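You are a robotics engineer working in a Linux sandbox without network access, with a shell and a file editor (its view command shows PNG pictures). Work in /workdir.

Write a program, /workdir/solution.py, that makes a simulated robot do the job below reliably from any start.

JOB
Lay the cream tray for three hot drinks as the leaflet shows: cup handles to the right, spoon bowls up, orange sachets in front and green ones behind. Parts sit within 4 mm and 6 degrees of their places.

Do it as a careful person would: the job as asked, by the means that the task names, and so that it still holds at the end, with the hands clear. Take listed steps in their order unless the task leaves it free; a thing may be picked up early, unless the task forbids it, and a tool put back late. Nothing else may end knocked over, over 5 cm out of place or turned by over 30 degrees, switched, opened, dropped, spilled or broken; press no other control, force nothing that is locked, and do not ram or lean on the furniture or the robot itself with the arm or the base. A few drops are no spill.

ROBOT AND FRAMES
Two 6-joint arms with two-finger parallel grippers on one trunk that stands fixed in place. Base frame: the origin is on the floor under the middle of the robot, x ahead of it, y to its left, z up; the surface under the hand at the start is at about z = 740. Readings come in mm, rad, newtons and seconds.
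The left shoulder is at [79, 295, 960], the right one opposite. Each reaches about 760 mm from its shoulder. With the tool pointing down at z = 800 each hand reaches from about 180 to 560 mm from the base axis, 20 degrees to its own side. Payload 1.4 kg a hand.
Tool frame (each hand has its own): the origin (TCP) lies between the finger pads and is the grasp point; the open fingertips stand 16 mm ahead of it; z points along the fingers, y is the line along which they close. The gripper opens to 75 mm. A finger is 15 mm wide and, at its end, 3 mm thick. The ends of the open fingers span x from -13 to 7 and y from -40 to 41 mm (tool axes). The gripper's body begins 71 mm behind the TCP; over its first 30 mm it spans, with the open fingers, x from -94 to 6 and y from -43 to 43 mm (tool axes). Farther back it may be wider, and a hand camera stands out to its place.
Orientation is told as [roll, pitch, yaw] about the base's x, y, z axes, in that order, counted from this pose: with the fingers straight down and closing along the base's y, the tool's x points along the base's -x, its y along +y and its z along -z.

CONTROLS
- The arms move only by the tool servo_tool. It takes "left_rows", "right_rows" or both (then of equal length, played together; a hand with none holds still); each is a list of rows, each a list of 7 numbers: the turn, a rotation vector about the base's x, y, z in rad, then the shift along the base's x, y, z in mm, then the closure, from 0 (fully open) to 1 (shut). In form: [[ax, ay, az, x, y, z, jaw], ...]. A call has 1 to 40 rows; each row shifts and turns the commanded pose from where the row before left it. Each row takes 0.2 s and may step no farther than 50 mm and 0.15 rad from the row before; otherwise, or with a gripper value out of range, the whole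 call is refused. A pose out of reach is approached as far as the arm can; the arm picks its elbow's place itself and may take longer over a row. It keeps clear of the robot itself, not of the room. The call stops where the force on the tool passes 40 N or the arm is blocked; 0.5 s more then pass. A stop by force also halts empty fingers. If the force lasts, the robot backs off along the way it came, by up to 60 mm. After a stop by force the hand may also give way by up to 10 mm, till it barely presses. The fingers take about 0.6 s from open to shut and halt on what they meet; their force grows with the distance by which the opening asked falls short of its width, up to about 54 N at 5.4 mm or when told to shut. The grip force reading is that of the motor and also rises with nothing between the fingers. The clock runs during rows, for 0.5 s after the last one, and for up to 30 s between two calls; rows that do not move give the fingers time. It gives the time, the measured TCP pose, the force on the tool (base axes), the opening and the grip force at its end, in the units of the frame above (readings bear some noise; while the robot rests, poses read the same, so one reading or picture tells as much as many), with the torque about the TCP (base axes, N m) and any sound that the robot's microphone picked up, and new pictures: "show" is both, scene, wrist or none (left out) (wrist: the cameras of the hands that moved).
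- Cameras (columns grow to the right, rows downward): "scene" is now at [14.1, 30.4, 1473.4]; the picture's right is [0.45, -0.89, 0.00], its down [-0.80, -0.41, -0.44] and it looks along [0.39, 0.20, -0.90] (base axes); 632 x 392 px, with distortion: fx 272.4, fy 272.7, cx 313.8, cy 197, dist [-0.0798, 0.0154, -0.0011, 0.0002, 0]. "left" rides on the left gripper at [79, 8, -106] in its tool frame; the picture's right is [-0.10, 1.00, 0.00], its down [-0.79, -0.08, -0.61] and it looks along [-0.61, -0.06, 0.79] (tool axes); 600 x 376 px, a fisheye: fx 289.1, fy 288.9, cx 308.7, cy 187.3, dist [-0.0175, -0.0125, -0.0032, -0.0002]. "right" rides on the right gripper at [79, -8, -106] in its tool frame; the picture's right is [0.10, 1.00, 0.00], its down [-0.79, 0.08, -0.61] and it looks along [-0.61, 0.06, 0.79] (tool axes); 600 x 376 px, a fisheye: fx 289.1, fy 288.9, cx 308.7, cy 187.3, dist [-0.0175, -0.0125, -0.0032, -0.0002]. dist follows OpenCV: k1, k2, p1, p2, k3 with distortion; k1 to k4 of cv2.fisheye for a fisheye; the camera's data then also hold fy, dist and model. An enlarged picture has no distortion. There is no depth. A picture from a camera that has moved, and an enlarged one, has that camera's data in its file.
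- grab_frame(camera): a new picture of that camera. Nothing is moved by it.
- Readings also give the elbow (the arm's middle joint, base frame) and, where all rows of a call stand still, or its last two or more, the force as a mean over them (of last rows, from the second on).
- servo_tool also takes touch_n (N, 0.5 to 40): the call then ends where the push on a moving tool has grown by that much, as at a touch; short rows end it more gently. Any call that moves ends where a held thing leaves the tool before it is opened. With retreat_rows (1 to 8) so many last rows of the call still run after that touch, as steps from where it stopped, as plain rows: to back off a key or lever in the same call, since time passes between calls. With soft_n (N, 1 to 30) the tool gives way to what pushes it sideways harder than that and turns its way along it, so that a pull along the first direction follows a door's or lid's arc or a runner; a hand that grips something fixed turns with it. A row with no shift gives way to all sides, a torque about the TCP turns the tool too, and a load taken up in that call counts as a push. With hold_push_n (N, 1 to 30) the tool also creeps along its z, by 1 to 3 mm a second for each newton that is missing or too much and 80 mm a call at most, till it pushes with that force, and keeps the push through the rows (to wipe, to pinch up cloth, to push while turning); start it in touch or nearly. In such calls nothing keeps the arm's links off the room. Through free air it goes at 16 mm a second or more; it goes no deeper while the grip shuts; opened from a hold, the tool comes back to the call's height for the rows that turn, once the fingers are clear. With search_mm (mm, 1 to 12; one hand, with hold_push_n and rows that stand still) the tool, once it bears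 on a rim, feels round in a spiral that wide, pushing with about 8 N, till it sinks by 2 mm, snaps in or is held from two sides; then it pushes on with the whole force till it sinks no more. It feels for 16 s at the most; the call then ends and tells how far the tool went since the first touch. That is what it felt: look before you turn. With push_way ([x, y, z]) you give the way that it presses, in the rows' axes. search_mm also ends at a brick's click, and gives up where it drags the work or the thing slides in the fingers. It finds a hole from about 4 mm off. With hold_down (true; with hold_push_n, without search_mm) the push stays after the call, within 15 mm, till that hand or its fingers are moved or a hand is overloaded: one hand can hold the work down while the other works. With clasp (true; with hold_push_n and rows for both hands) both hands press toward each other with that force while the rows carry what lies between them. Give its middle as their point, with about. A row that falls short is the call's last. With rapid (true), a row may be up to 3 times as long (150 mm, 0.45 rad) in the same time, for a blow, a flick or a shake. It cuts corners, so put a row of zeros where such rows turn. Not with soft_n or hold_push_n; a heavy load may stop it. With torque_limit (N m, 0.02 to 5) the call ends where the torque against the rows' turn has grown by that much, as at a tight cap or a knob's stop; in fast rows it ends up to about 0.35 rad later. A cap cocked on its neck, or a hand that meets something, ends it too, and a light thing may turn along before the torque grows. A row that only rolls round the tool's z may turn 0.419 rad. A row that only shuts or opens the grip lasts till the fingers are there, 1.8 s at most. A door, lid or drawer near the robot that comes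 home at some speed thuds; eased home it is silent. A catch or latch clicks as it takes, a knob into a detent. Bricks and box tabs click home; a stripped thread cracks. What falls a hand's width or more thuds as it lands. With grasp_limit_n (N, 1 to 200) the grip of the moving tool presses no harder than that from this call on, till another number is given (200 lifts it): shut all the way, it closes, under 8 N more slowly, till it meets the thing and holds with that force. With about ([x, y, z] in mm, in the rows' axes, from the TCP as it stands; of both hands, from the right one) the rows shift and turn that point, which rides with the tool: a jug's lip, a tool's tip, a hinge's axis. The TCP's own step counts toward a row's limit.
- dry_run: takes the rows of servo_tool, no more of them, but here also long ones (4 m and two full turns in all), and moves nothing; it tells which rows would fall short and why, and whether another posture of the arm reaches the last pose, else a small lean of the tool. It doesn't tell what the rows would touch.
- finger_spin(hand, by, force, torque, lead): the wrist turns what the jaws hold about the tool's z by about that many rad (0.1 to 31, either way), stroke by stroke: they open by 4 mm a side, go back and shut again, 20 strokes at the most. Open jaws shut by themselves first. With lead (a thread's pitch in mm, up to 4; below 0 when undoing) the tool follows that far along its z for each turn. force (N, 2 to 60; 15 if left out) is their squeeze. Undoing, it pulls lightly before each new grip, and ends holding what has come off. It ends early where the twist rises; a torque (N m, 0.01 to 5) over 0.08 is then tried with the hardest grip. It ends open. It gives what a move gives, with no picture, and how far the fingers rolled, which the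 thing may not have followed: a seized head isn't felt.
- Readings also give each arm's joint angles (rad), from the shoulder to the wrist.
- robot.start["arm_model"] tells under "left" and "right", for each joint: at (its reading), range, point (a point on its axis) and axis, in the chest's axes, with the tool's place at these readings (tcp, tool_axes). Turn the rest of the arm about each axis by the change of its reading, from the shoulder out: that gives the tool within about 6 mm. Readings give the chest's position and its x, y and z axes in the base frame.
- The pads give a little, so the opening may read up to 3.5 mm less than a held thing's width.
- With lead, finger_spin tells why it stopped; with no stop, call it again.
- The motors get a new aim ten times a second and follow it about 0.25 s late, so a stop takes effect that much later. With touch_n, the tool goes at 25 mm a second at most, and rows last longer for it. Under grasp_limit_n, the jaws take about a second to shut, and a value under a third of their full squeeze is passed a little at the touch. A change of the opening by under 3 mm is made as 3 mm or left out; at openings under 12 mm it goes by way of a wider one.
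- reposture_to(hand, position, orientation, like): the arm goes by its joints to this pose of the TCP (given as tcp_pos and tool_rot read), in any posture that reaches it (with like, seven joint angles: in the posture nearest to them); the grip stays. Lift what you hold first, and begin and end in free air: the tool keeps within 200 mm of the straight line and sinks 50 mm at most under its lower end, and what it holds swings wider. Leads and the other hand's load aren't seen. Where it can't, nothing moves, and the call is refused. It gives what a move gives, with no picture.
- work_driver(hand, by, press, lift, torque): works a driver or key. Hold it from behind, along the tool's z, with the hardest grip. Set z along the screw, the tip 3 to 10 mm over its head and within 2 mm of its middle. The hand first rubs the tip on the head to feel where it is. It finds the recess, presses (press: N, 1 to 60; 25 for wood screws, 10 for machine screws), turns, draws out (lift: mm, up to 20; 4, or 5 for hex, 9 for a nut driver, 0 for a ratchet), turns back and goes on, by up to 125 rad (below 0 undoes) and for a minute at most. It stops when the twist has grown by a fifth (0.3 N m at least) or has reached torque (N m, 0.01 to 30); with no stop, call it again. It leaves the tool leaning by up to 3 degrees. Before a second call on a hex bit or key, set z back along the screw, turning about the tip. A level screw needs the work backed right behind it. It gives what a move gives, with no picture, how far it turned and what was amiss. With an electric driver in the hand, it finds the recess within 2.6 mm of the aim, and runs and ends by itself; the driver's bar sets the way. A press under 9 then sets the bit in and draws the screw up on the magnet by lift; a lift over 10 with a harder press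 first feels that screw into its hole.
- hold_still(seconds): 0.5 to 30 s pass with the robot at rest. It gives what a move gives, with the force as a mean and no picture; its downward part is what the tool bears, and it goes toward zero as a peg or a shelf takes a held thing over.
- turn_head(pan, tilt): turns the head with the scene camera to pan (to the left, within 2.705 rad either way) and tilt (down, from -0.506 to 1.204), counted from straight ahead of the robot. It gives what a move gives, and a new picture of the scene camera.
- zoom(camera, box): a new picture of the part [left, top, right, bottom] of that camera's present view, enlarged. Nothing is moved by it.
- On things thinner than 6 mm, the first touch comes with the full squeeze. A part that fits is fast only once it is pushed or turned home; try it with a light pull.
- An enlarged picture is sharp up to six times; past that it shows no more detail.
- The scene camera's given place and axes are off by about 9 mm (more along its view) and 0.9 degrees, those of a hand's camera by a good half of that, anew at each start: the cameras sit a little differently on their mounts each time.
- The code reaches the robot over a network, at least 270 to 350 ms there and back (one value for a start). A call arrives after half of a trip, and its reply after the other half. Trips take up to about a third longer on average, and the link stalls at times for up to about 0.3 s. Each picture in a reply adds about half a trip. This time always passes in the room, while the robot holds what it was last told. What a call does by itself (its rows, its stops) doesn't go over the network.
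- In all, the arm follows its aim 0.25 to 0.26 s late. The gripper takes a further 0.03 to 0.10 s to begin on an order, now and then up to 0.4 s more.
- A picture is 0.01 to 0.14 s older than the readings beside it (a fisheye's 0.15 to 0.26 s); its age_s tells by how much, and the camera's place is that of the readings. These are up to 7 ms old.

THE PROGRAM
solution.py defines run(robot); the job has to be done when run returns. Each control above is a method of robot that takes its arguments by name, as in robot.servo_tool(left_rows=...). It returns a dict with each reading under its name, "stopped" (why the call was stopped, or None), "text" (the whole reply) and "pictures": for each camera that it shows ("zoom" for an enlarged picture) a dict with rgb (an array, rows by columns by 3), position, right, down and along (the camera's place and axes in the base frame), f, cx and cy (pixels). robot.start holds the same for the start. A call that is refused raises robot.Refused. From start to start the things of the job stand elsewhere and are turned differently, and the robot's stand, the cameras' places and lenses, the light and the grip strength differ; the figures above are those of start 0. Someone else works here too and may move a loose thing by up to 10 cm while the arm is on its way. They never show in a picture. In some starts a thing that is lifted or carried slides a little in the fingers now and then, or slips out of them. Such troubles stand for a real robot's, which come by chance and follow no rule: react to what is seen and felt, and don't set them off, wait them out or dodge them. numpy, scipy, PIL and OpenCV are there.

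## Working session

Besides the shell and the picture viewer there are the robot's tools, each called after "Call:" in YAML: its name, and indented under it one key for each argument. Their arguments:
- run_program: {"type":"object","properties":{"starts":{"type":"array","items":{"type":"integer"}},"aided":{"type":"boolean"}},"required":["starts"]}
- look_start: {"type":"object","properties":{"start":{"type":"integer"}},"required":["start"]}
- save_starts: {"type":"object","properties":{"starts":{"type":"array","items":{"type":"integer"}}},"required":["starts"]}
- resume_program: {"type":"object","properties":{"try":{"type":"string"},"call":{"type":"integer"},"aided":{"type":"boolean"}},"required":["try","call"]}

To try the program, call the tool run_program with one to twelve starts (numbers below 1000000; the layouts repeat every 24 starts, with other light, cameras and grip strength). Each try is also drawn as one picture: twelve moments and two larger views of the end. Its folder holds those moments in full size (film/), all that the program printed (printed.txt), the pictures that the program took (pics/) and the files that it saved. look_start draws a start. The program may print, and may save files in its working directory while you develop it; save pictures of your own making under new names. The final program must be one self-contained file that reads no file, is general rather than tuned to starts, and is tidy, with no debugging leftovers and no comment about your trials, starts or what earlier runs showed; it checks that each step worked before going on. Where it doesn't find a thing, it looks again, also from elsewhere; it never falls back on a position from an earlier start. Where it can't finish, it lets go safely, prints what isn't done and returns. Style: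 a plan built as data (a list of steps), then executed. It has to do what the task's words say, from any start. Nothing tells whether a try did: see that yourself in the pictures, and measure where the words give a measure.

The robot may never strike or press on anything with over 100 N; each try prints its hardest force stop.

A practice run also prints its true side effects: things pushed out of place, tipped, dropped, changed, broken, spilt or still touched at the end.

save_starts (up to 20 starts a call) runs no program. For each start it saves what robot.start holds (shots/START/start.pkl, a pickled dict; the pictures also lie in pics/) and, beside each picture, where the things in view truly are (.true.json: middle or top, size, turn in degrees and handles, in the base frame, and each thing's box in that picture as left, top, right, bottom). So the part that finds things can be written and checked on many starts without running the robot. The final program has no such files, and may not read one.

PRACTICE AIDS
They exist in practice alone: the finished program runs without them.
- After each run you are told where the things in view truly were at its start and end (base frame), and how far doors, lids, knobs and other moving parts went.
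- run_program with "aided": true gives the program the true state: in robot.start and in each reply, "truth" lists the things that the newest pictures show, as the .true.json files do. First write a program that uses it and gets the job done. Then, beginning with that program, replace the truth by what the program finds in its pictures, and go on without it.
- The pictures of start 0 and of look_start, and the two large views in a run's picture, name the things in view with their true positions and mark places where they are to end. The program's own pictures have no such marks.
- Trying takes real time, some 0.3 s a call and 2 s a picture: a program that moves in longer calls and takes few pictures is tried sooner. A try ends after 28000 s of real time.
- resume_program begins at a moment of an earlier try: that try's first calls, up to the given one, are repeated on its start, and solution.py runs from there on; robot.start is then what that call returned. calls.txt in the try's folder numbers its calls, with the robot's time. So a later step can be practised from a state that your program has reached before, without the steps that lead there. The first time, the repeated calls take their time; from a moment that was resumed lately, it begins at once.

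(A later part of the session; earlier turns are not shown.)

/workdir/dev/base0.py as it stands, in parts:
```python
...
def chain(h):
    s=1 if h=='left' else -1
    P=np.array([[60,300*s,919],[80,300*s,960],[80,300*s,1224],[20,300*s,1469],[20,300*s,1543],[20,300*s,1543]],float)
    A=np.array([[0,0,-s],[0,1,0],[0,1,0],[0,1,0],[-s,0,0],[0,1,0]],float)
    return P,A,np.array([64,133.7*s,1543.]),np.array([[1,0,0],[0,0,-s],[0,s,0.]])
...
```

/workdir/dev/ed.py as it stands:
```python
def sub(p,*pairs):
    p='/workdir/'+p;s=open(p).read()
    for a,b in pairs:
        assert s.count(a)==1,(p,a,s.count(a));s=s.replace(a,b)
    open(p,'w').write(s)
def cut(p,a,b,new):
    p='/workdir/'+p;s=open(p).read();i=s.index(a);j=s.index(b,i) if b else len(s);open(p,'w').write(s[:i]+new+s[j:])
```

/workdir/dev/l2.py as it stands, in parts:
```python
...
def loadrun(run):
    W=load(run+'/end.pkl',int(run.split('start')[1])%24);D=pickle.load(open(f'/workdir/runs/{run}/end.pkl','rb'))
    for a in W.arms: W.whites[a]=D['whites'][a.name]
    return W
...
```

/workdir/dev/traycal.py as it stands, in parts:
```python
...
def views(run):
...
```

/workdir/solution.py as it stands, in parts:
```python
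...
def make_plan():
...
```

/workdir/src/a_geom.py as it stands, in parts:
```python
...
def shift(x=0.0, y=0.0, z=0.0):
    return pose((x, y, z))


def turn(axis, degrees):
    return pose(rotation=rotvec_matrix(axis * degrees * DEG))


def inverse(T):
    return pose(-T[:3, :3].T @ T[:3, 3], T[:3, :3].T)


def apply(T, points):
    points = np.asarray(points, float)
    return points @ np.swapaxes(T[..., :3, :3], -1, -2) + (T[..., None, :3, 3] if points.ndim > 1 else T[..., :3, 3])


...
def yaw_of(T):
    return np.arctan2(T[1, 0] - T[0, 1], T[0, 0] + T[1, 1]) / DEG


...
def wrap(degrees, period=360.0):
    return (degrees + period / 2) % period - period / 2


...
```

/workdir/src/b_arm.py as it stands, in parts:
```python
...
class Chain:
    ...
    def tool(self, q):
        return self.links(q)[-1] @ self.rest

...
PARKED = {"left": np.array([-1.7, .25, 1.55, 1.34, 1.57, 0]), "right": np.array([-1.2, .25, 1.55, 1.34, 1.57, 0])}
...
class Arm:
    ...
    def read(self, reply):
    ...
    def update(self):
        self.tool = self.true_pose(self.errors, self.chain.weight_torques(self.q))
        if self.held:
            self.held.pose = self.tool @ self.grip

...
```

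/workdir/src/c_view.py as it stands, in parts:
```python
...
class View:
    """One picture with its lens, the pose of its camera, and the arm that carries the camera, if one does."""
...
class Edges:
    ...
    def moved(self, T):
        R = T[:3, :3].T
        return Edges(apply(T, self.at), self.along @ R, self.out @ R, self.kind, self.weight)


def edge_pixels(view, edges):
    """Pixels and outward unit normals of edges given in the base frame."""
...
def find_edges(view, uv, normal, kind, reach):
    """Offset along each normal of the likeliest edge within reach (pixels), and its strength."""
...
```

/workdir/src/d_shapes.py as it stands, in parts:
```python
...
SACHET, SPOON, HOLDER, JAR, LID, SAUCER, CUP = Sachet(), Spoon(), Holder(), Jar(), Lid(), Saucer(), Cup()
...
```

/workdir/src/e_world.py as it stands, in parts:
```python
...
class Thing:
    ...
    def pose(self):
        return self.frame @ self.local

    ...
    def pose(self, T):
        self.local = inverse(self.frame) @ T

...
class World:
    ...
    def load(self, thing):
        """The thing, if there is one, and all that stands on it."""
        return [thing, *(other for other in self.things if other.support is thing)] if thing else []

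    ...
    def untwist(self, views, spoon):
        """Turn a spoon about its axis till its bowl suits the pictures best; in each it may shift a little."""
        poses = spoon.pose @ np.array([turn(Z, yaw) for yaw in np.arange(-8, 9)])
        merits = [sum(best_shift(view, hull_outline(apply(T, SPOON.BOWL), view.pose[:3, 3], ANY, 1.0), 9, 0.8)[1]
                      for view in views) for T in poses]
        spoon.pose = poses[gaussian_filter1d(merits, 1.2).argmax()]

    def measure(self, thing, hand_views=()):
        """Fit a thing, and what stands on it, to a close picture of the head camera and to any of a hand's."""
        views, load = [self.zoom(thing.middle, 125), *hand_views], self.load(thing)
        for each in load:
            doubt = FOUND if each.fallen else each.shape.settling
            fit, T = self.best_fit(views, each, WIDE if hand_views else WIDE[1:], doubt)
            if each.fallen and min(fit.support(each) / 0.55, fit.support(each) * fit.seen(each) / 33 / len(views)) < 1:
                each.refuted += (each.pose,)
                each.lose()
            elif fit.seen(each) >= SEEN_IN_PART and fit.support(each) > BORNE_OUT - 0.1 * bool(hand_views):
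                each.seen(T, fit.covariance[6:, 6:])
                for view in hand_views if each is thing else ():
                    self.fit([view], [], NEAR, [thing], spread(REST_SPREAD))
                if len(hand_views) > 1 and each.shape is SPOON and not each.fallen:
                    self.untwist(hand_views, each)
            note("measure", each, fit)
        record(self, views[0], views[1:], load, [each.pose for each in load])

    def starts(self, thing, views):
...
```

```bash
cd /workdir/dev; cat > e.py <<'EOF'
exec(open('ed.py').read())
sub('src/e_world.py',
('''    def measure(self, thing, hand_views=()):
''','''    def turn_to_handle(self, view, cup):
        """Turn a cup to where its handle stands out most, for a fit may settle one handle's width beside it."""
        poses, merits = cup.pose @ np.array([turn(Z, yaw) for yaw in np.arange(-25, 25.1, 0.5)]), []
        for T in poses:
            marks = CUP.marks(apply(inverse(T), view.pose[:3, 3]), cup.colour).moved(T)
            strengths = find_edges(view, *edge_pixels(view, marks), marks.kind, 1.0)[1] if len(marks) else 0
            merits.append(np.minimum(strengths, 0.1).sum() / (len(marks) + 10))
        cup.pose = poses[gaussian_filter1d(merits, 1.5).argmax()]

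    def measure(self, thing, hand_views=()):
'''),
('''                    self.untwist(hand_views, each)
''','''                    self.untwist(hand_views, each)
                elif each.shape is CUP and not each.fallen:
                    self.turn_to_handle(views[0], each)
'''))
EOF
python3 e.py
cat > c5.py <<'EOF'
exec(open('/workdir/dev/l2.py').read().split("if __name__")[0])
data=[d for d in pickle.load(open('/workdir/dev/cups2.pkl','rb')) if d[-1]>.5];R=pickle.load(open('cups3.pkl','rb'));yaws=np.arange(-25,25.1,.5)
rng=np.random.default_rng(1);Ws={};errs=[];t0=time.time()
def note(*a):pass
def record(*a):pass
for (run,c,f,S,T,yaw,sup),r in list(zip(data,R)):
    if run not in Ws: Ws={run:loadrun(run)}
    W=Ws[run];cup=[t for t in W.things if t.name==c+' cup'][0];sau=[t for t in W.things if t.name==c+' saucer'][0]
    for a in W.arms: a.q=PARKED[a.name];a.reading=a.chain.tool(a.q);a.update()
    true=yaw+yaws[gaussian_filter1d(r['strength'],1.5).argmax()]
    v=View(pic(f),S);W.zoom=lambda *a:v;keep=cup.local,cup.covariance,sau.local
    cup.pose=shift(*rng.normal(0,.7,2),0)@T@turn(Z,true-yaw+rng.uniform(-14,14))
    W.measure(sau);errs.append(wrap(yaw_of(inverse(W.tray.pose)@cup.pose)-true,360))
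    cup.local,cup.covariance,sau.local=keep
errs=np.array(errs);print(errs.std(),np.sort(np.abs(errs))[-8:],(time.time()-t0)/len(errs))
EOF
python3 c5.py
```

```text
0.23011875227553785 [0.47 0.49 0.49 0.51 0.54 0.67 0.71 1.05] 0.32457593796958384
```

```bash
cd /workdir; cp -r src src_bak_1235; python3 dev/tidy.py /workdir/solution.py; wc solution.py; python3 -m pyflakes solution.py 2>&1 | head; grep -n -i "note(\|record(\|start [0-9]\|trial\|debug\|truth\|open(\|pickle" solution.py | head -20; sed -n 1,420p solution.py
```

```text
unused ['run', '__len__', '__getitem__', '__lt__', '_']
2814 lines; long: 0
  2813  17637 144354 solution.py
python3.13: No module named pyflakes
571:    """How well edges would suit the picture at the pixels (edges, trials, 2): a change across and none along."""
1491:        trials = []
1500:                trials.append((merit.sum() / (len(marks) + 10), yaw))
1501:        if trials:
1502:            thing.pose = thing.pose @ turn(Z, max(trials)[1])
1797:        thing, trials = arm.held, []
1807:            trials.append((merit.max(), *slides[merit.argmax()], 0, angle, 0))
1809:        return max(trials)[1:]
"""Lay the cream tray for three hot drinks as the leaflet shows.

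make_plan() lists the steps in the leaflet's order: sachets, holder, spoons, jars, lids, saucers and cups. Job works
through them, always at the first one that the pictures do not show to be done. Every thing has a model of its outline,
which is fitted to the edges in the pictures of the head and of the hands; the same fits tell where the soft arms truly
are. After each move the thing is measured where it stands, and one that has been moved or has slipped is sought anew.
"""
from collections import Counter
from contextlib import suppress
from dataclasses import dataclass, replace
from functools import cache
from heapq import heappop, heappush
from itertools import product

import cv2
import numpy as np
from scipy.linalg import block_diag
from scipy.ndimage import gaussian_filter1d, maximum_filter
from scipy.spatial.distance import cdist
from scipy.spatial.transform import Rotation
from scipy.stats import siegelslopes


# ------------------------------------------------------------------ geometry
# Poses are 4 x 4 matrices, lengths are in mm.

X, Y, Z = np.eye(3)
DEG = np.pi / 180


def unit(v):
    v = np.asarray(v, float)
    return v / np.maximum(np.linalg.norm(v, axis=-1, keepdims=True), 1e-9)


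def pose(position=(0, 0, 0), rotation=None):
    T = np.zeros(np.shape(position)[:-1] + (4, 4)) + np.eye(4)
    T[..., :3, 3] = position
    if rotation is not None:
        T[..., :3, :3] = rotation
    return T


def rotvec_matrix(v):
    return cv2.Rodrigues(np.asarray(v, float))[0]


def rotvec(R):
    return Rotation.from_matrix(R[:3, :3]).as_rotvec()


def shift(x=0.0, y=0.0, z=0.0):
    return pose((x, y, z))


def turn(axis, degrees):
    return pose(rotation=rotvec_matrix(axis * degrees * DEG))


def inverse(T):
    return pose(-T[:3, :3].T @ T[:3, 3], T[:3, :3].T)


def apply(T, points):
    points = np.asarray(points, float)
    return points @ np.swapaxes(T[..., :3, :3], -1, -2) + (T[..., None, :3, 3] if points.ndim > 1 else T[..., :3, 3])


def nudged(T, delta):
    """T shifted by delta[:3] (mm) and turned about its own origin by delta[3:] (degrees), in outer axes."""
    return pose(T[:3, 3] + delta[:3], rotvec_matrix(np.asarray(delta[3:]) * DEG) @ T[:3, :3])


def difference(A, B):
    """The delta for which nudged(B, delta) is A."""
    return np.r_[A[:3, 3] - B[:3, 3], rotvec(A[:3, :3] @ B[:3, :3].T) / DEG]


def yaw_of(T):
    return np.arctan2(T[1, 0] - T[0, 1], T[0, 0] + T[1, 1]) / DEG


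def tilt_of(T):
    return np.arccos(np.clip(T[2, 2], -1, 1)) / DEG


def wrap(degrees, period=360.0):
    return (degrees + period / 2) % period - period / 2


def upright(x, y, z, yaw=0.0):
    return shift(x, y, z) @ turn(Z, yaw)


def norm(v):
    return float(np.linalg.norm(v))


# ------------------------------------------------------------------ arm kinematics

DOWN = pose(rotation=np.diag([-1.0, 1.0, -1.0]))
# The joints' ranges for commands, and the narrower ones for plans.
# The elbow is kept bent: near its straight pose, friction reads as a large force.
RANGES = np.array([[-2.5, 2.5], [-1.5, 2.04], [0.48, 3.03], [-1.525, 1.525], [0.2, 2.94], [-2.045, 2.045]])
LIMITS = RANGES + np.outer([0.1, 0.05, 0.08, 0.025, 0.1, 0.035], [1, -1])
UPPER_ARM, FOREARM, FOREARM_BEND, WRIST_LINK = 264.0, np.hypot(60, 245), np.arctan2(60, 245), 74.0
WRIST_IN_TOOL = np.array([-44.0, 0.0, -166.3])

LINK_MASSES = ((1, (80, 0, 1090), 1.2), (2, (50, 0, 1350), 1.0), (3, (0, 0, 1520), 0.45), (4, (20, -10, 1543), 0.4),
               (5, (25, -80, 1543), 0.7))
ARM_SPHERES = {0: [(70, 0, 930, 55)],
               1: [(80, 0, z, 48) for z in range(970, 1230, 42)],
               2: [(x, y, z, 36) for x, z in ((80, 1224), (45, 1228), (12, 1240), (20, 1278)) for y in (-26, 26)]
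               + [(20, 0, z, 40) for z in range(1315, 1480, 38)],
               3: [(-5, 0, 1505, 38), (-42, 0, 1543, 42)],
               4: [(20, 0, 1543, 38)]}
# At each z of a finger: the x of its back, and its thickness.
FINGER_PROFILE = ((14, -6, 3), (9, -10, 4), (3, -15, 5.2), (-4, -21, 6.2), (-12, -29, 7.6),
                  (-21, -37, 11), (-31, -46, 15), (-42, -62, 20), (-56, -92, 23.5))


def hand_spheres(width, side):
    """Spheres (x, y, z, radius) that fill the gripper and its camera, in the tool frame, for one opening or many."""
    fingers = [(x, s * thickness / 2, z, thickness / 2) for z, back, thickness in FINGER_PROFILE for s in (1, -1)
               for x in np.linspace(back + thickness / 2, 6.3 - thickness / 2,
                                    int(np.ceil((6.3 - back) / max(5, thickness))) + (z < -25))]
    body = [(x, y, -76, 15) for x in np.linspace(-82, -7, 5) for y in np.linspace(-29, 29, 4)]
    body += [(-44, 0, z, 31) for z in (-103, -130)] + [(-82, 0, -98, 16)]
    body += [(x, 0, -119, 11) for x in range(-5, 70, 16)] + [(83, 8 * side, -119, 24)]
    sides = np.r_[np.sign(fingers)[:, 1], np.zeros(len(body))]
    return np.array(fingers + body) + np.multiply.outer(width, np.outer(sides / 2, [0, 1, 0, 0]))


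def moved_spheres(T, spheres):
    centres = apply(T, spheres[..., :3])
    return np.concatenate([centres, np.broadcast_to(spheres[..., 3:], centres[..., :1].shape)], -1)


class Chain:
    """Forward and closed-form inverse kinematics of one arm; side is 1 for the left one, -1 for the right."""

    def __init__(self, side):
        self.side = side
        self.points = np.array([[60, 0, 919], [80, 0, 960], [80, 0, 1224], [20, 0, 1469], [20, 0, 1543],
                                [20, 0, 1543]]) + 300.0 * side * Y
        self.axes = np.array([-side * Z, Y, Y, Y, -side * X, Y])
        self.generators = [np.cross(np.eye(3), axis) for axis in self.axes]
        self.rest = pose((64, 133.7 * side, 1543), np.array([X, -side * Z, side * Y]))

    def links(self, q):
        """The motion of each link from its place at zero angles, for angles (..., 6)."""
        T, moves = np.eye(4), []
        for i, (point, K) in enumerate(zip(self.points, self.generators)):
            angle = np.asarray(q)[..., i, None, None]
            R = np.eye(3) + np.sin(angle) * K + (1 - np.cos(angle)) * (K @ K)
            T = T @ pose(point - R @ point, R)
            moves.append(T)
        return moves

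    def tool(self, q):
        return self.links(q)[-1] @ self.rest

    def spheres(self, q):
        """Spheres (x, y, z, radius) that fill the arm up to the wrist."""
        moves = self.links(q)
        return np.concatenate([moved_spheres(moves[link], np.array(balls, float) + [0, 300 * self.side, 0, 0])
                               for link, balls in ARM_SPHERES.items()], -2)

    def weight_torques(self, q):
        moves, torques = self.links(q), np.zeros(np.shape(q))
        for link, centre, mass in LINK_MASSES:
            at = apply(moves[link], np.multiply(centre, [1, self.side, 1]) + 300 * self.side * Y)
            for j in range(1, link + 1):
                lever, axis = (at - apply(moves[j], self.points[j])) / 1000, moves[j][..., :3, :3] @ self.axes[j]
                torques[..., j] += 9.81 * mass * (axis[..., 1] * lever[..., 0] - axis[..., 0] * lever[..., 1])
        return torques

    def joints(self, T):
        """Joint angles for tool poses (..., 4, 4); for one out of reach, those that come nearest."""
        R, s = T[..., :3, :3], self.side
        wrist = T[..., :3, 3] + R @ WRIST_IN_TOOL - [60, 300 * s, 960]
        heading = np.arctan2(wrist[..., 1], wrist[..., 0])
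        out = np.stack([np.cos(heading), np.sin(heading), 0 * heading], -1)
        across = np.cross(Z, out)
        z = R[..., 2]
        z_out = (z * out).sum(-1)
        pitch = np.arctan2(z_out, z[..., 2]) % (2 * np.pi)
        yaw = np.arctan2(np.hypot(z_out, z[..., 2]), -s * (z * across).sum(-1))
        r = (wrist * out).sum(-1) - 20 - WRIST_LINK * np.sin(pitch)
        h = wrist[..., 2] - WRIST_LINK * np.cos(pitch)
        span = np.hypot(r, h)
        cosine = (span ** 2 - UPPER_ARM ** 2 - FOREARM ** 2) / (2 * UPPER_ARM * FOREARM)
        bend = np.arccos(np.clip(cosine, -1, np.cos(RANGES[2, 0] - FOREARM_BEND)))
        shoulder = np.arctan2(r, h) - np.arctan2(FOREARM * np.sin(bend), UPPER_ARM + FOREARM * np.cos(bend))
        elbow = bend + FOREARM_BEND
        x0 = np.cos(pitch)[..., None] * out - np.sin(pitch)[..., None] * Z
        roll = -s * np.arctan2((R[..., 0] * np.cross(z, x0)).sum(-1), (R[..., 0] * x0).sum(-1))
        return np.stack([-s * heading, shoulder, elbow, pitch - shoulder - elbow, yaw, roll], -1)


# The readings come from the motors. What lies between them and the true hand is estimated from the hand camera:
# joint offsets, place of the arm's base, camera mount, sag under weight, backlash, and a rest that fades with motion.
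OFFSET, BASE, MOUNT, SAG, BACKLASH, REST = (slice(6 * i, 6 * i + 6) for i in range(6))
ERROR_MEAN = np.r_[np.zeros(18), 0, 0.02, 0.09, 0.35, 0.3, 0, -.09, -.05, 0, -.05, -.11, -.12, np.zeros(6)]
REST_SPREAD = np.array([0.7, 0.7, 0.6, 0.12, 0.12, 0.14])
ERROR_SPREAD = np.r_[1.0, 1.2, 1.2, 2.5, 2.0, 2.5, 12, 12, 5, 0.6, 0.7, 0.8, 5, 5, 5, 0.2, 0.15, 0.2,
                     1e-3, 0.05, 0.08, 0.25, 0.4, 0.1, np.full(6, 0.04), REST_SPREAD]
FULL_OPENING = 75.0
PARKED = {"left": np.array([-1.7, .25, 1.55, 1.34, 1.57, 0]), "right": np.array([-1.2, .25, 1.55, 1.34, 1.57, 0])}


class Trouble(Exception):
    """Something did not go as planned."""


class NoWay(Trouble):
    """An arm cannot get to where it should."""


class Arm:
    """One arm: its readings, the estimate of where its hand truly is, and its motions."""

    def __init__(self, robot, name):
        self.robot, self.name = robot, name
        self.side = 1 if name == "left" else -1
        self.chain = Chain(self.side)
        s = self.side
        self.drawn_mount = pose((79.5, 8 * s, -106), Rotation.from_matrix(
            np.array([[-.098 * s, .995, 0], [-.788, -.078 * s, -.611], [-.608, -.06 * s, .792]]).T).as_matrix())
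        self.errors, self.covariance = ERROR_MEAN.copy(), np.diag(ERROR_SPREAD ** 2)
        self.q, self.play = None, np.zeros(6)
        self.held = self.held_width = self.grip = self.first_grip = self.clasp = None
        self.read(robot.start)
        self.command = self.reading.copy()
        self.closure = float(np.clip(1 - self.width / FULL_OPENING, 0, 1))

    def read(self, reply):
        name = self.name
        rotation = Rotation.from_euler("xyz", reply[name + "_tool_rot"]).as_matrix()
        self.reading = pose(reply[name + "_tcp_pos"], rotation) @ DOWN
        self.width = float(reply[name + "_grip_width"])
        self.force = np.array(reply[name + "_wrist_force"], float)
        q = np.delete(np.array(reply[name + "_joint angles"], float), 2)
        if self.q is not None:
            self.play = np.clip(self.play + (q - self.q) / 0.004, -1, 1)
            keep = np.ones(len(self.errors))
            keep[REST] = np.exp(-norm(q - self.q) / 0.6)
            self.errors *= keep
            self.covariance *= np.outer(keep, keep)
            self.covariance[REST, REST] += np.diag((1 - keep[REST] ** 2) * REST_SPREAD ** 2)
        self.q = q
        self.update()

    def update(self):
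        self.tool = self.true_pose(self.errors, self.chain.weight_torques(self.q))
        if self.held:
            self.held.pose = self.tool @ self.grip

    def base(self, errors):
        foot = shift(60, 300 * self.side, 960)
        return nudged(foot, errors[BASE]) @ inverse(foot)

    def bending(self, errors, torques):
        return DEG * (errors[OFFSET] + errors[SAG] * torques + errors[BACKLASH] * self.play)

    def true_pose(self, errors, torques):
        T = self.base(errors) @ self.chain.tool(self.q + self.bending(errors, torques))
        return nudged(T @ inverse(self.chain.tool(self.q)) @ self.reading, errors[REST])

    def angles(self, T):
        """The angles that the motors read when the tool truly is at these poses."""
        q = self.chain.joints(inverse(self.base(self.errors)) @ T)
        return q - self.bending(self.errors, self.chain.weight_torques(q))

    def tool_at(self, q):
        return self.base(self.errors) @ self.chain.tool(q + self.bending(self.errors, self.chain.weight_torques(q)))

    @property
    def mount(self):
        return nudged(self.drawn_mount, self.errors[MOUNT])

    @property
    def parked(self):
        return norm(self.q - PARKED[self.name]) < 0.2

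    def spheres(self, tool=None):
        """Spheres that fill the arm and the hand as they stand."""
        tool = self.tool if tool is None else tool
        return np.vstack([self.chain.spheres(self.chain.joints(tool)),
                          moved_spheres(tool, hand_spheres(self.width, self.side))])

    def as_read(self, target):
        """The pose that the motors read when the tool truly is at the target."""
        return self.chain.tool(self.angles(nudged(target, -self.errors[REST])))

    def camera_belief(self):
        """The camera's estimated pose, and how it depends on the error parameters."""
        torques = self.chain.weight_torques(self.q)

        def camera(e):
            return self.true_pose(e, torques) @ nudged(self.drawn_mount, e[MOUNT])
        C = camera(self.errors)
        steps = 0.01 * np.eye(len(self.errors))
        return C, np.array([difference(camera(self.errors + d), C) / 0.01 for d in steps]).T

    def learn(self, jacobian, mean, covariance):
        """Take in what a fit found about a quantity that depends on the error parameters as the jacobian tells."""
        before = jacobian @ self.covariance @ jacobian.T
        gain = self.covariance @ jacobian.T @ np.linalg.inv(before)
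        self.errors = self.errors + gain @ mean
        self.covariance = self.covariance - gain @ (before - covariance) @ gain.T
        self.update()

    def check_grip(self):
        """Fingers that have shut much farther than the held thing allowed have lost it."""
        if self.held and self.closure == 1 and self.width < max(0.8 * self.held_width - 4, 0.3 * self.held_width):
            thing, self.held = self.held, None
            thing.lose()
            self.command = self.reading.copy()
            raise Trouble(f"the {thing.name} slipped from the {self.name} hand")

    def play_rows(self, commands, rest=1, **options):
        """Lead the commanded pose through these poses, one row each."""
        commands = list(commands)
        commands += [commands[-1] if commands else self.command] * rest
        for first in range(0, len(commands), 40):
            rows = []
            for T in commands[first:first + 40]:
                d = difference(T, self.command)
                rows.append([float(v) for v in (*d[3:] * DEG, *d[:3], self.closure)])
                self.command = T
            reply = self.robot.servo_tool(**{self.name + "_rows": rows}, **options)
            self.read(reply)
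            self.check_grip()
            short = [v for k, v in reply.items() if k.startswith(self.name + " hand") and isinstance(v, str)]
            if reply["stopped"] or short:
                self.command = self.reading.copy()
                raise Trouble(f"the {self.name} arm stopped: {reply['stopped'] or short[0]}")
        return reply

    def follow(self, poses, pace, rest=1, **options):
        """Lead the commanded pose along these poses at up to pace mm a row, easing in and out."""
        postures = np.clip(self.chain.joints(np.array([self.command, *poses])), *RANGES.T)
        poses = [self.command, *self.chain.tool(postures[1:])]
        gaps = [difference(b, a) for a, b in zip(poses, poses[1:])]
        turns = np.abs(np.diff(postures, axis=0)).max(1)
        lengths = [max(norm(d[:3]), 6 * norm(d[3:]), 200 * a, 1e-6) for d, a in zip(gaps, turns)]
        marks, speeds = np.r_[0, np.cumsum(lengths)], np.zeros(0)
        while speeds.sum() * pace < marks[-1]:
            rising = np.arange(len(speeds) + 1) + 1
            speeds = np.minimum(1, np.minimum(rising, rising[::-1]) / 3)
        commands = []
        for s in np.cumsum(speeds) / speeds.sum() * marks[-1]:
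            i = min(np.searchsorted(marks, s) - 1, len(gaps) - 1)
            commands.append(nudged(poses[i], gaps[i] * (s - marks[i]) / lengths[i]))
        self.play_rows(commands, rest, **options)

    def swing(self, postures):
        """Go through these angles of the motors, all joints together."""
        postures = [self.chain.joints(self.command), *postures]
        postures = np.vstack([np.linspace(a, b, 13)[1:] for a, b in zip(postures, postures[1:])])
        self.follow(self.chain.tool(postures), 24.0 if self.held else 36.0)

    def miss(self, target, point=(0, 0, 0)):
        """What this point of the tool still lacks of its place when the tool is at the target."""
        return difference(target @ shift(*point), self.tool @ shift(*point))

    def step(self, target, pace=10.0):
        """The soft joints trail their command: move and turn it on by what the tool still lacks of the target."""
        self.follow([nudged(self.command, difference(self.as_read(target), self.as_read(self.tool)))], pace)

    def creep(self, target, start, end, stride, point=(0, 0, 0), gain=(0.6, 0.6, 0.6)):
        """Follow target(s) from start to end in short steps, each of which makes up for part of the point's miss.

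        The turn is left alone: the wrist's joints stick and slip when they are told to make small moves.
        """
        marks = np.linspace(start, end, max(int(np.ceil(abs(end - start) / stride)), 1) + 1)
        for a, b in zip(marks, marks[1:]):
            move = difference(target(b), target(a)) + np.r_[gain * self.miss(target(a), point)[:3], 0, 0, 0]
            self.follow([nudged(self.command, move)], max(6.0, stride))

    def settle(self, target, point=(0, 0, 0), within=0.7):
        for _ in range(4):
            if norm(self.miss(target, point)[:3] * [1, 1, 0.5]) > within:
                self.creep(lambda _: target, 0, 0, 1, point)

    def open_to(self, width, rise=0.0):
        self.closure = float(np.clip(1 - width / FULL_OPENING, 0, 1))
        if abs(self.width - width) > 2:
            self.play_rows([self.command, shift(z=rise) @ self.command], 1)

    def squeeze(self, newtons):
        self.closure = 1.0
        self.play_rows([], 5, grasp_limit_n=newtons)


# ------------------------------------------------------------------ pictures and edge fitting

class View:
    """One picture with its lens, the pose of its camera, and the arm that carries the camera, if one does."""

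    def __init__(self, picture, camera=None, arm=None):
        self.rgb = np.asarray(picture["rgb"], np.float32)
        self.height, self.width = self.rgb.shape[:2]
        axes = np.array([picture["right"], picture["down"], picture["along"]], float).T
        self.pose = pose(picture["position"], Rotation.from_matrix(axes).as_matrix()) if camera is None else camera
        self.arm, self.gradients = arm, {}
        self.focal = np.array([picture["f"], picture.get("fy", picture["f"])], float)
        self.centre = np.array([picture["cx"], picture["cy"]], float) - 0.5
        self.fisheye = picture.get("model") == "fisheye"
        self.dist = np.asarray(picture.get("dist", np.zeros(5)), float)

    def project(self, P):
        """Camera coordinates to pixels; what lies out of the lens's field gets far-off pixels."""
        k, xy, z = self.dist, P[..., :2], P[..., 2:]
        if self.fisheye:
            r = np.maximum(np.hypot(xy[..., :1], xy[..., 1:]), 1e-9)
            t = np.minimum(np.arctan2(r, z), 1.5)
            t2 = t * t
            xy = xy / r * t * (1 + t2 * (k[0] + t2 * (k[1] + t2 * (k[2] + t2 * k[3]))))
```

```bash
cd /workdir; tail -32 solution.py; n=$(grep -n "^class Hands" solution.py | cut -d: -f1); sed -n "$((n-16)),$((n+48))p" solution.py
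```

```text
            self.get_clear(thing.shape)
        if thing.support:
            self.measure(thing)
        elif not thing.lost:
            thing.lose()

    def work(self):
        self.survey()
        while True:
            self.review()
            step = self.next_step()
            if step is None:
                for thing in filter(None, map(self.occupant, self.plan)):
                    if thing not in self.measured:
                        self.measure(thing)
                step = self.next_step()
            if step is None or self.moves[step] >= MOST_MOVES:
                return
            self.moves[step] += 1
            if not self.attempt(self.carry_out, step):
                self.moves[step], self.measured = self.moves[step] + MOST_MOVES // 3, []


def run(robot):
    job = Job(robot, make_plan())
    try:
        job.work()
    except job.troubles as trouble:
        print("Stopped:", trouble)
    for step in {(step.name, step.pose.tobytes()): step for step in job.plan}.values():
        if not (job.world.tray and np.all(job.error(step) <= (4.0, 6.0))):
            print("Not done:", step.name, "on the", step.support)
        poses += [tool @ shift(z=-back) for back in (40, 90)] + [shift(35) @ tool, shift(60, 0, 60) @ tool]
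        poses += [shift(*move) @ tool
                  for move in ((-80, 0, 10), (-140, 0, 10), (-60, 90, 10), (-60, -90, 10)) if arm.held]
        high = [np.r_[q[0] + swerve, middle, q[5]] for swerve in (-0.4, 0, 0.4)
                for middle in ((.25, 1.55, 1.34, 1.57), (.45, 1.25, 1.3, 1.57), (.1, 1.6, .9, q[4]))]
        return [*arm.angles(np.array(poses)), *high]


# ------------------------------------------------------------------ taking and leaving things

VIEWPOINTS = (((0, 0), 0, 0), ((0, 0), 10, -60), ((0, -40), 0, 60),
              ((0, 60), 25, 30), ((20, -60), 25, -20), ((0, 0), 35, 60))
CLOSE_VIEWPOINTS = ((12, 90, 0), (12, 90, 15), (22, 60, 10), (5, 20, 0), (35, 20, 10))
LOOKOUTS = list(product((300, 520), (-380, -130, 160, 420, 680)))


class Hands:
    """The skills. Each checks its own outcome and raises Trouble if that is not as planned."""

    def __init__(self, world):
        self.world, self.planner, self.alarms = world, Planner(world), Counter()

    def travel(self, arm, q, margin=ROOMY):
        arm.swing(self.planner.way(arm, q, margin))

    def park(self, arm):
        """Take an empty hand out of the head camera's way."""
        if not arm.parked and not arm.held:
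            self.travel(arm, PARKED[arm.name])

    def view_from_above(self, arm, point, lean, roll, distance=300, steeper=0, margin=ROOMY):
        """Take the hand to where its camera sees the point, and return the picture; None if there is no such place."""
        heading = np.arctan2(point[1] - 300 * arm.side, point[0] - 60) / DEG
        tool = turn(Z, heading) @ turn(Y, -lean) @ pinch(roll, -steeper)
        camera = tool @ arm.mount
        sight = camera[:3, :3] @ [0, -np.sin(15 * DEG), np.cos(15 * DEG)]
        tools = np.array([pose(point - distance * (share * sight - up * Z) - camera[:3, 3]) @ tool
                          for share in (1, 1.13, 1.26) for up in (0, 0.13)])
        clear = self.planner.gauge(arm, 0.15 * distance)(tools) >= ROOMY
        tools = tools[np.isfinite(strain(arm.angles(tools))) & clear]
        if len(tools):
            self.travel(arm, arm.angles(tools[0]), margin)
            return self.world.hand_view(arm)
        return None

    def calibrate(self, arm):
        """Look at the tray from several postures, to learn where the hand truly is."""
        looks = 0
        for (x, y), lean, roll in VIEWPOINTS:
            point = apply(self.world.tray.pose, (x, y + 45 * (arm.side - 1), 0))
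            view = self.view_from_above(arm, point, lean, roll, margin=ROOMY + 25 * (looks < 2))
            if view and self.world.look_at_fingers(view) and not self.world.look(arm, view=view):
                self.world.balance(view)
                looks += 1
        self.park(arm)
        if looks < 2:
            raise Trouble(f"the {arm.name} hand does not see the tray")

    def look_about(self, thing):
        """Look for a lost thing with the hands' cameras, nearest to where it was first."""
        for roll, spot in product((0, -60, 60), sorted(LOOKOUTS, key=lambda spot: norm(spot - thing.last[:2, 3]))):
            arm = self.world.arms[int(spot[1] < 0)]
            if thing.lost and not arm.held:
                self.park(self.world.other(arm))
                view = self.view_from_above(arm, np.array([*spot, MAT]), 5, roll, margin=ROOMY + 25)
```

```bash
cd /workdir; sed -i 's/(edges, trials, 2)/(edges, shifts, 2)/' src/c_view.py; grep -n "options" src/e_world.py | head -3; sed -i 's/\btrials\b/options/g' src/e_world.py; grep -n "trials" src/*.py; python3 dev/tidy.py /workdir/solution.py; python3 -c "import solution; print(len(solution.make_plan()))"; rm -rf src_bak_1235; cp -r src src_bak_1235; cp solution.py dev/final_1235.py; md5sum solution.py; cat dev/smoke.py | head -20
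```

```text
unused ['run', '__len__', '__getitem__', '__lt__', '_']
2814 lines; long: 0
24
83f3dbbfcc3e1e4b62fe1f01060235aa  solution.py
exec(open('/workdir/dev/t4.py').read())
import traceback
def kin(J):
    F=J.world.robot;F.cmd={a.name:a.reading.copy() for a in J.arms};F.state=dict(F.start);F.hold=5;F.calls=0;F.rows=0;F.worst=[9,0]
    def servo_tool(left_rows=None,right_rows=None,**k):
        F.calls+=1
        for a,rows in zip(J.arms,(left_rows,right_rows)):
            if not rows: continue
            assert len(rows)<=40;F.rows+=len(rows)
            for r in rows:
                assert norm(r[3:6])<=50 and norm(r[:3])<=.15 and 0<=r[6]<=1,r
                F.cmd[a.name]=nudged(F.cmd[a.name],[*r[3:6],*np.array(r[:3])/DEG])
                q=a.chain.joints(F.cmd[a.name])
                F.worst=[min(F.worst[0],q[2]),max(F.worst[1],q[3])]
                if norm(difference(a.chain.tool(q),F.cmd[a.name]))>.5 or (q<RANGES[:,0]-.01).any() or (q>RANGES[:,1]+.01).any(): print('OUT OF REACH',a.name,q)
            T=F.cmd[a.name];n=a.name;F.state[n+'_tcp_pos']=T[:3,3];F.state[n+'_tool_rot']=Rotation.from_matrix((T@DOWN)[:3,:3]).as_euler('xyz')
            F.state[n+'_joint angles']=np.insert(q,2,0);F.state[n+'_grip_width']=(F.hold if 'grasp_limit_n' in k else F.state[n+'_grip_width']) if r[6]==1 else 75*(1-r[6])
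        return dict(F.state,stopped=None)
    F.servo_tool=servo_tool;J.world.look=lambda *a,**k:[];J.world.zoom=lambda *a:Counter();J.world.hand_view=lambda *a:1;take=J.hands.take
    def take2(arm,thing,*a): F.hold=float(arm.clasp.width);return take(arm,thing,*a)
```

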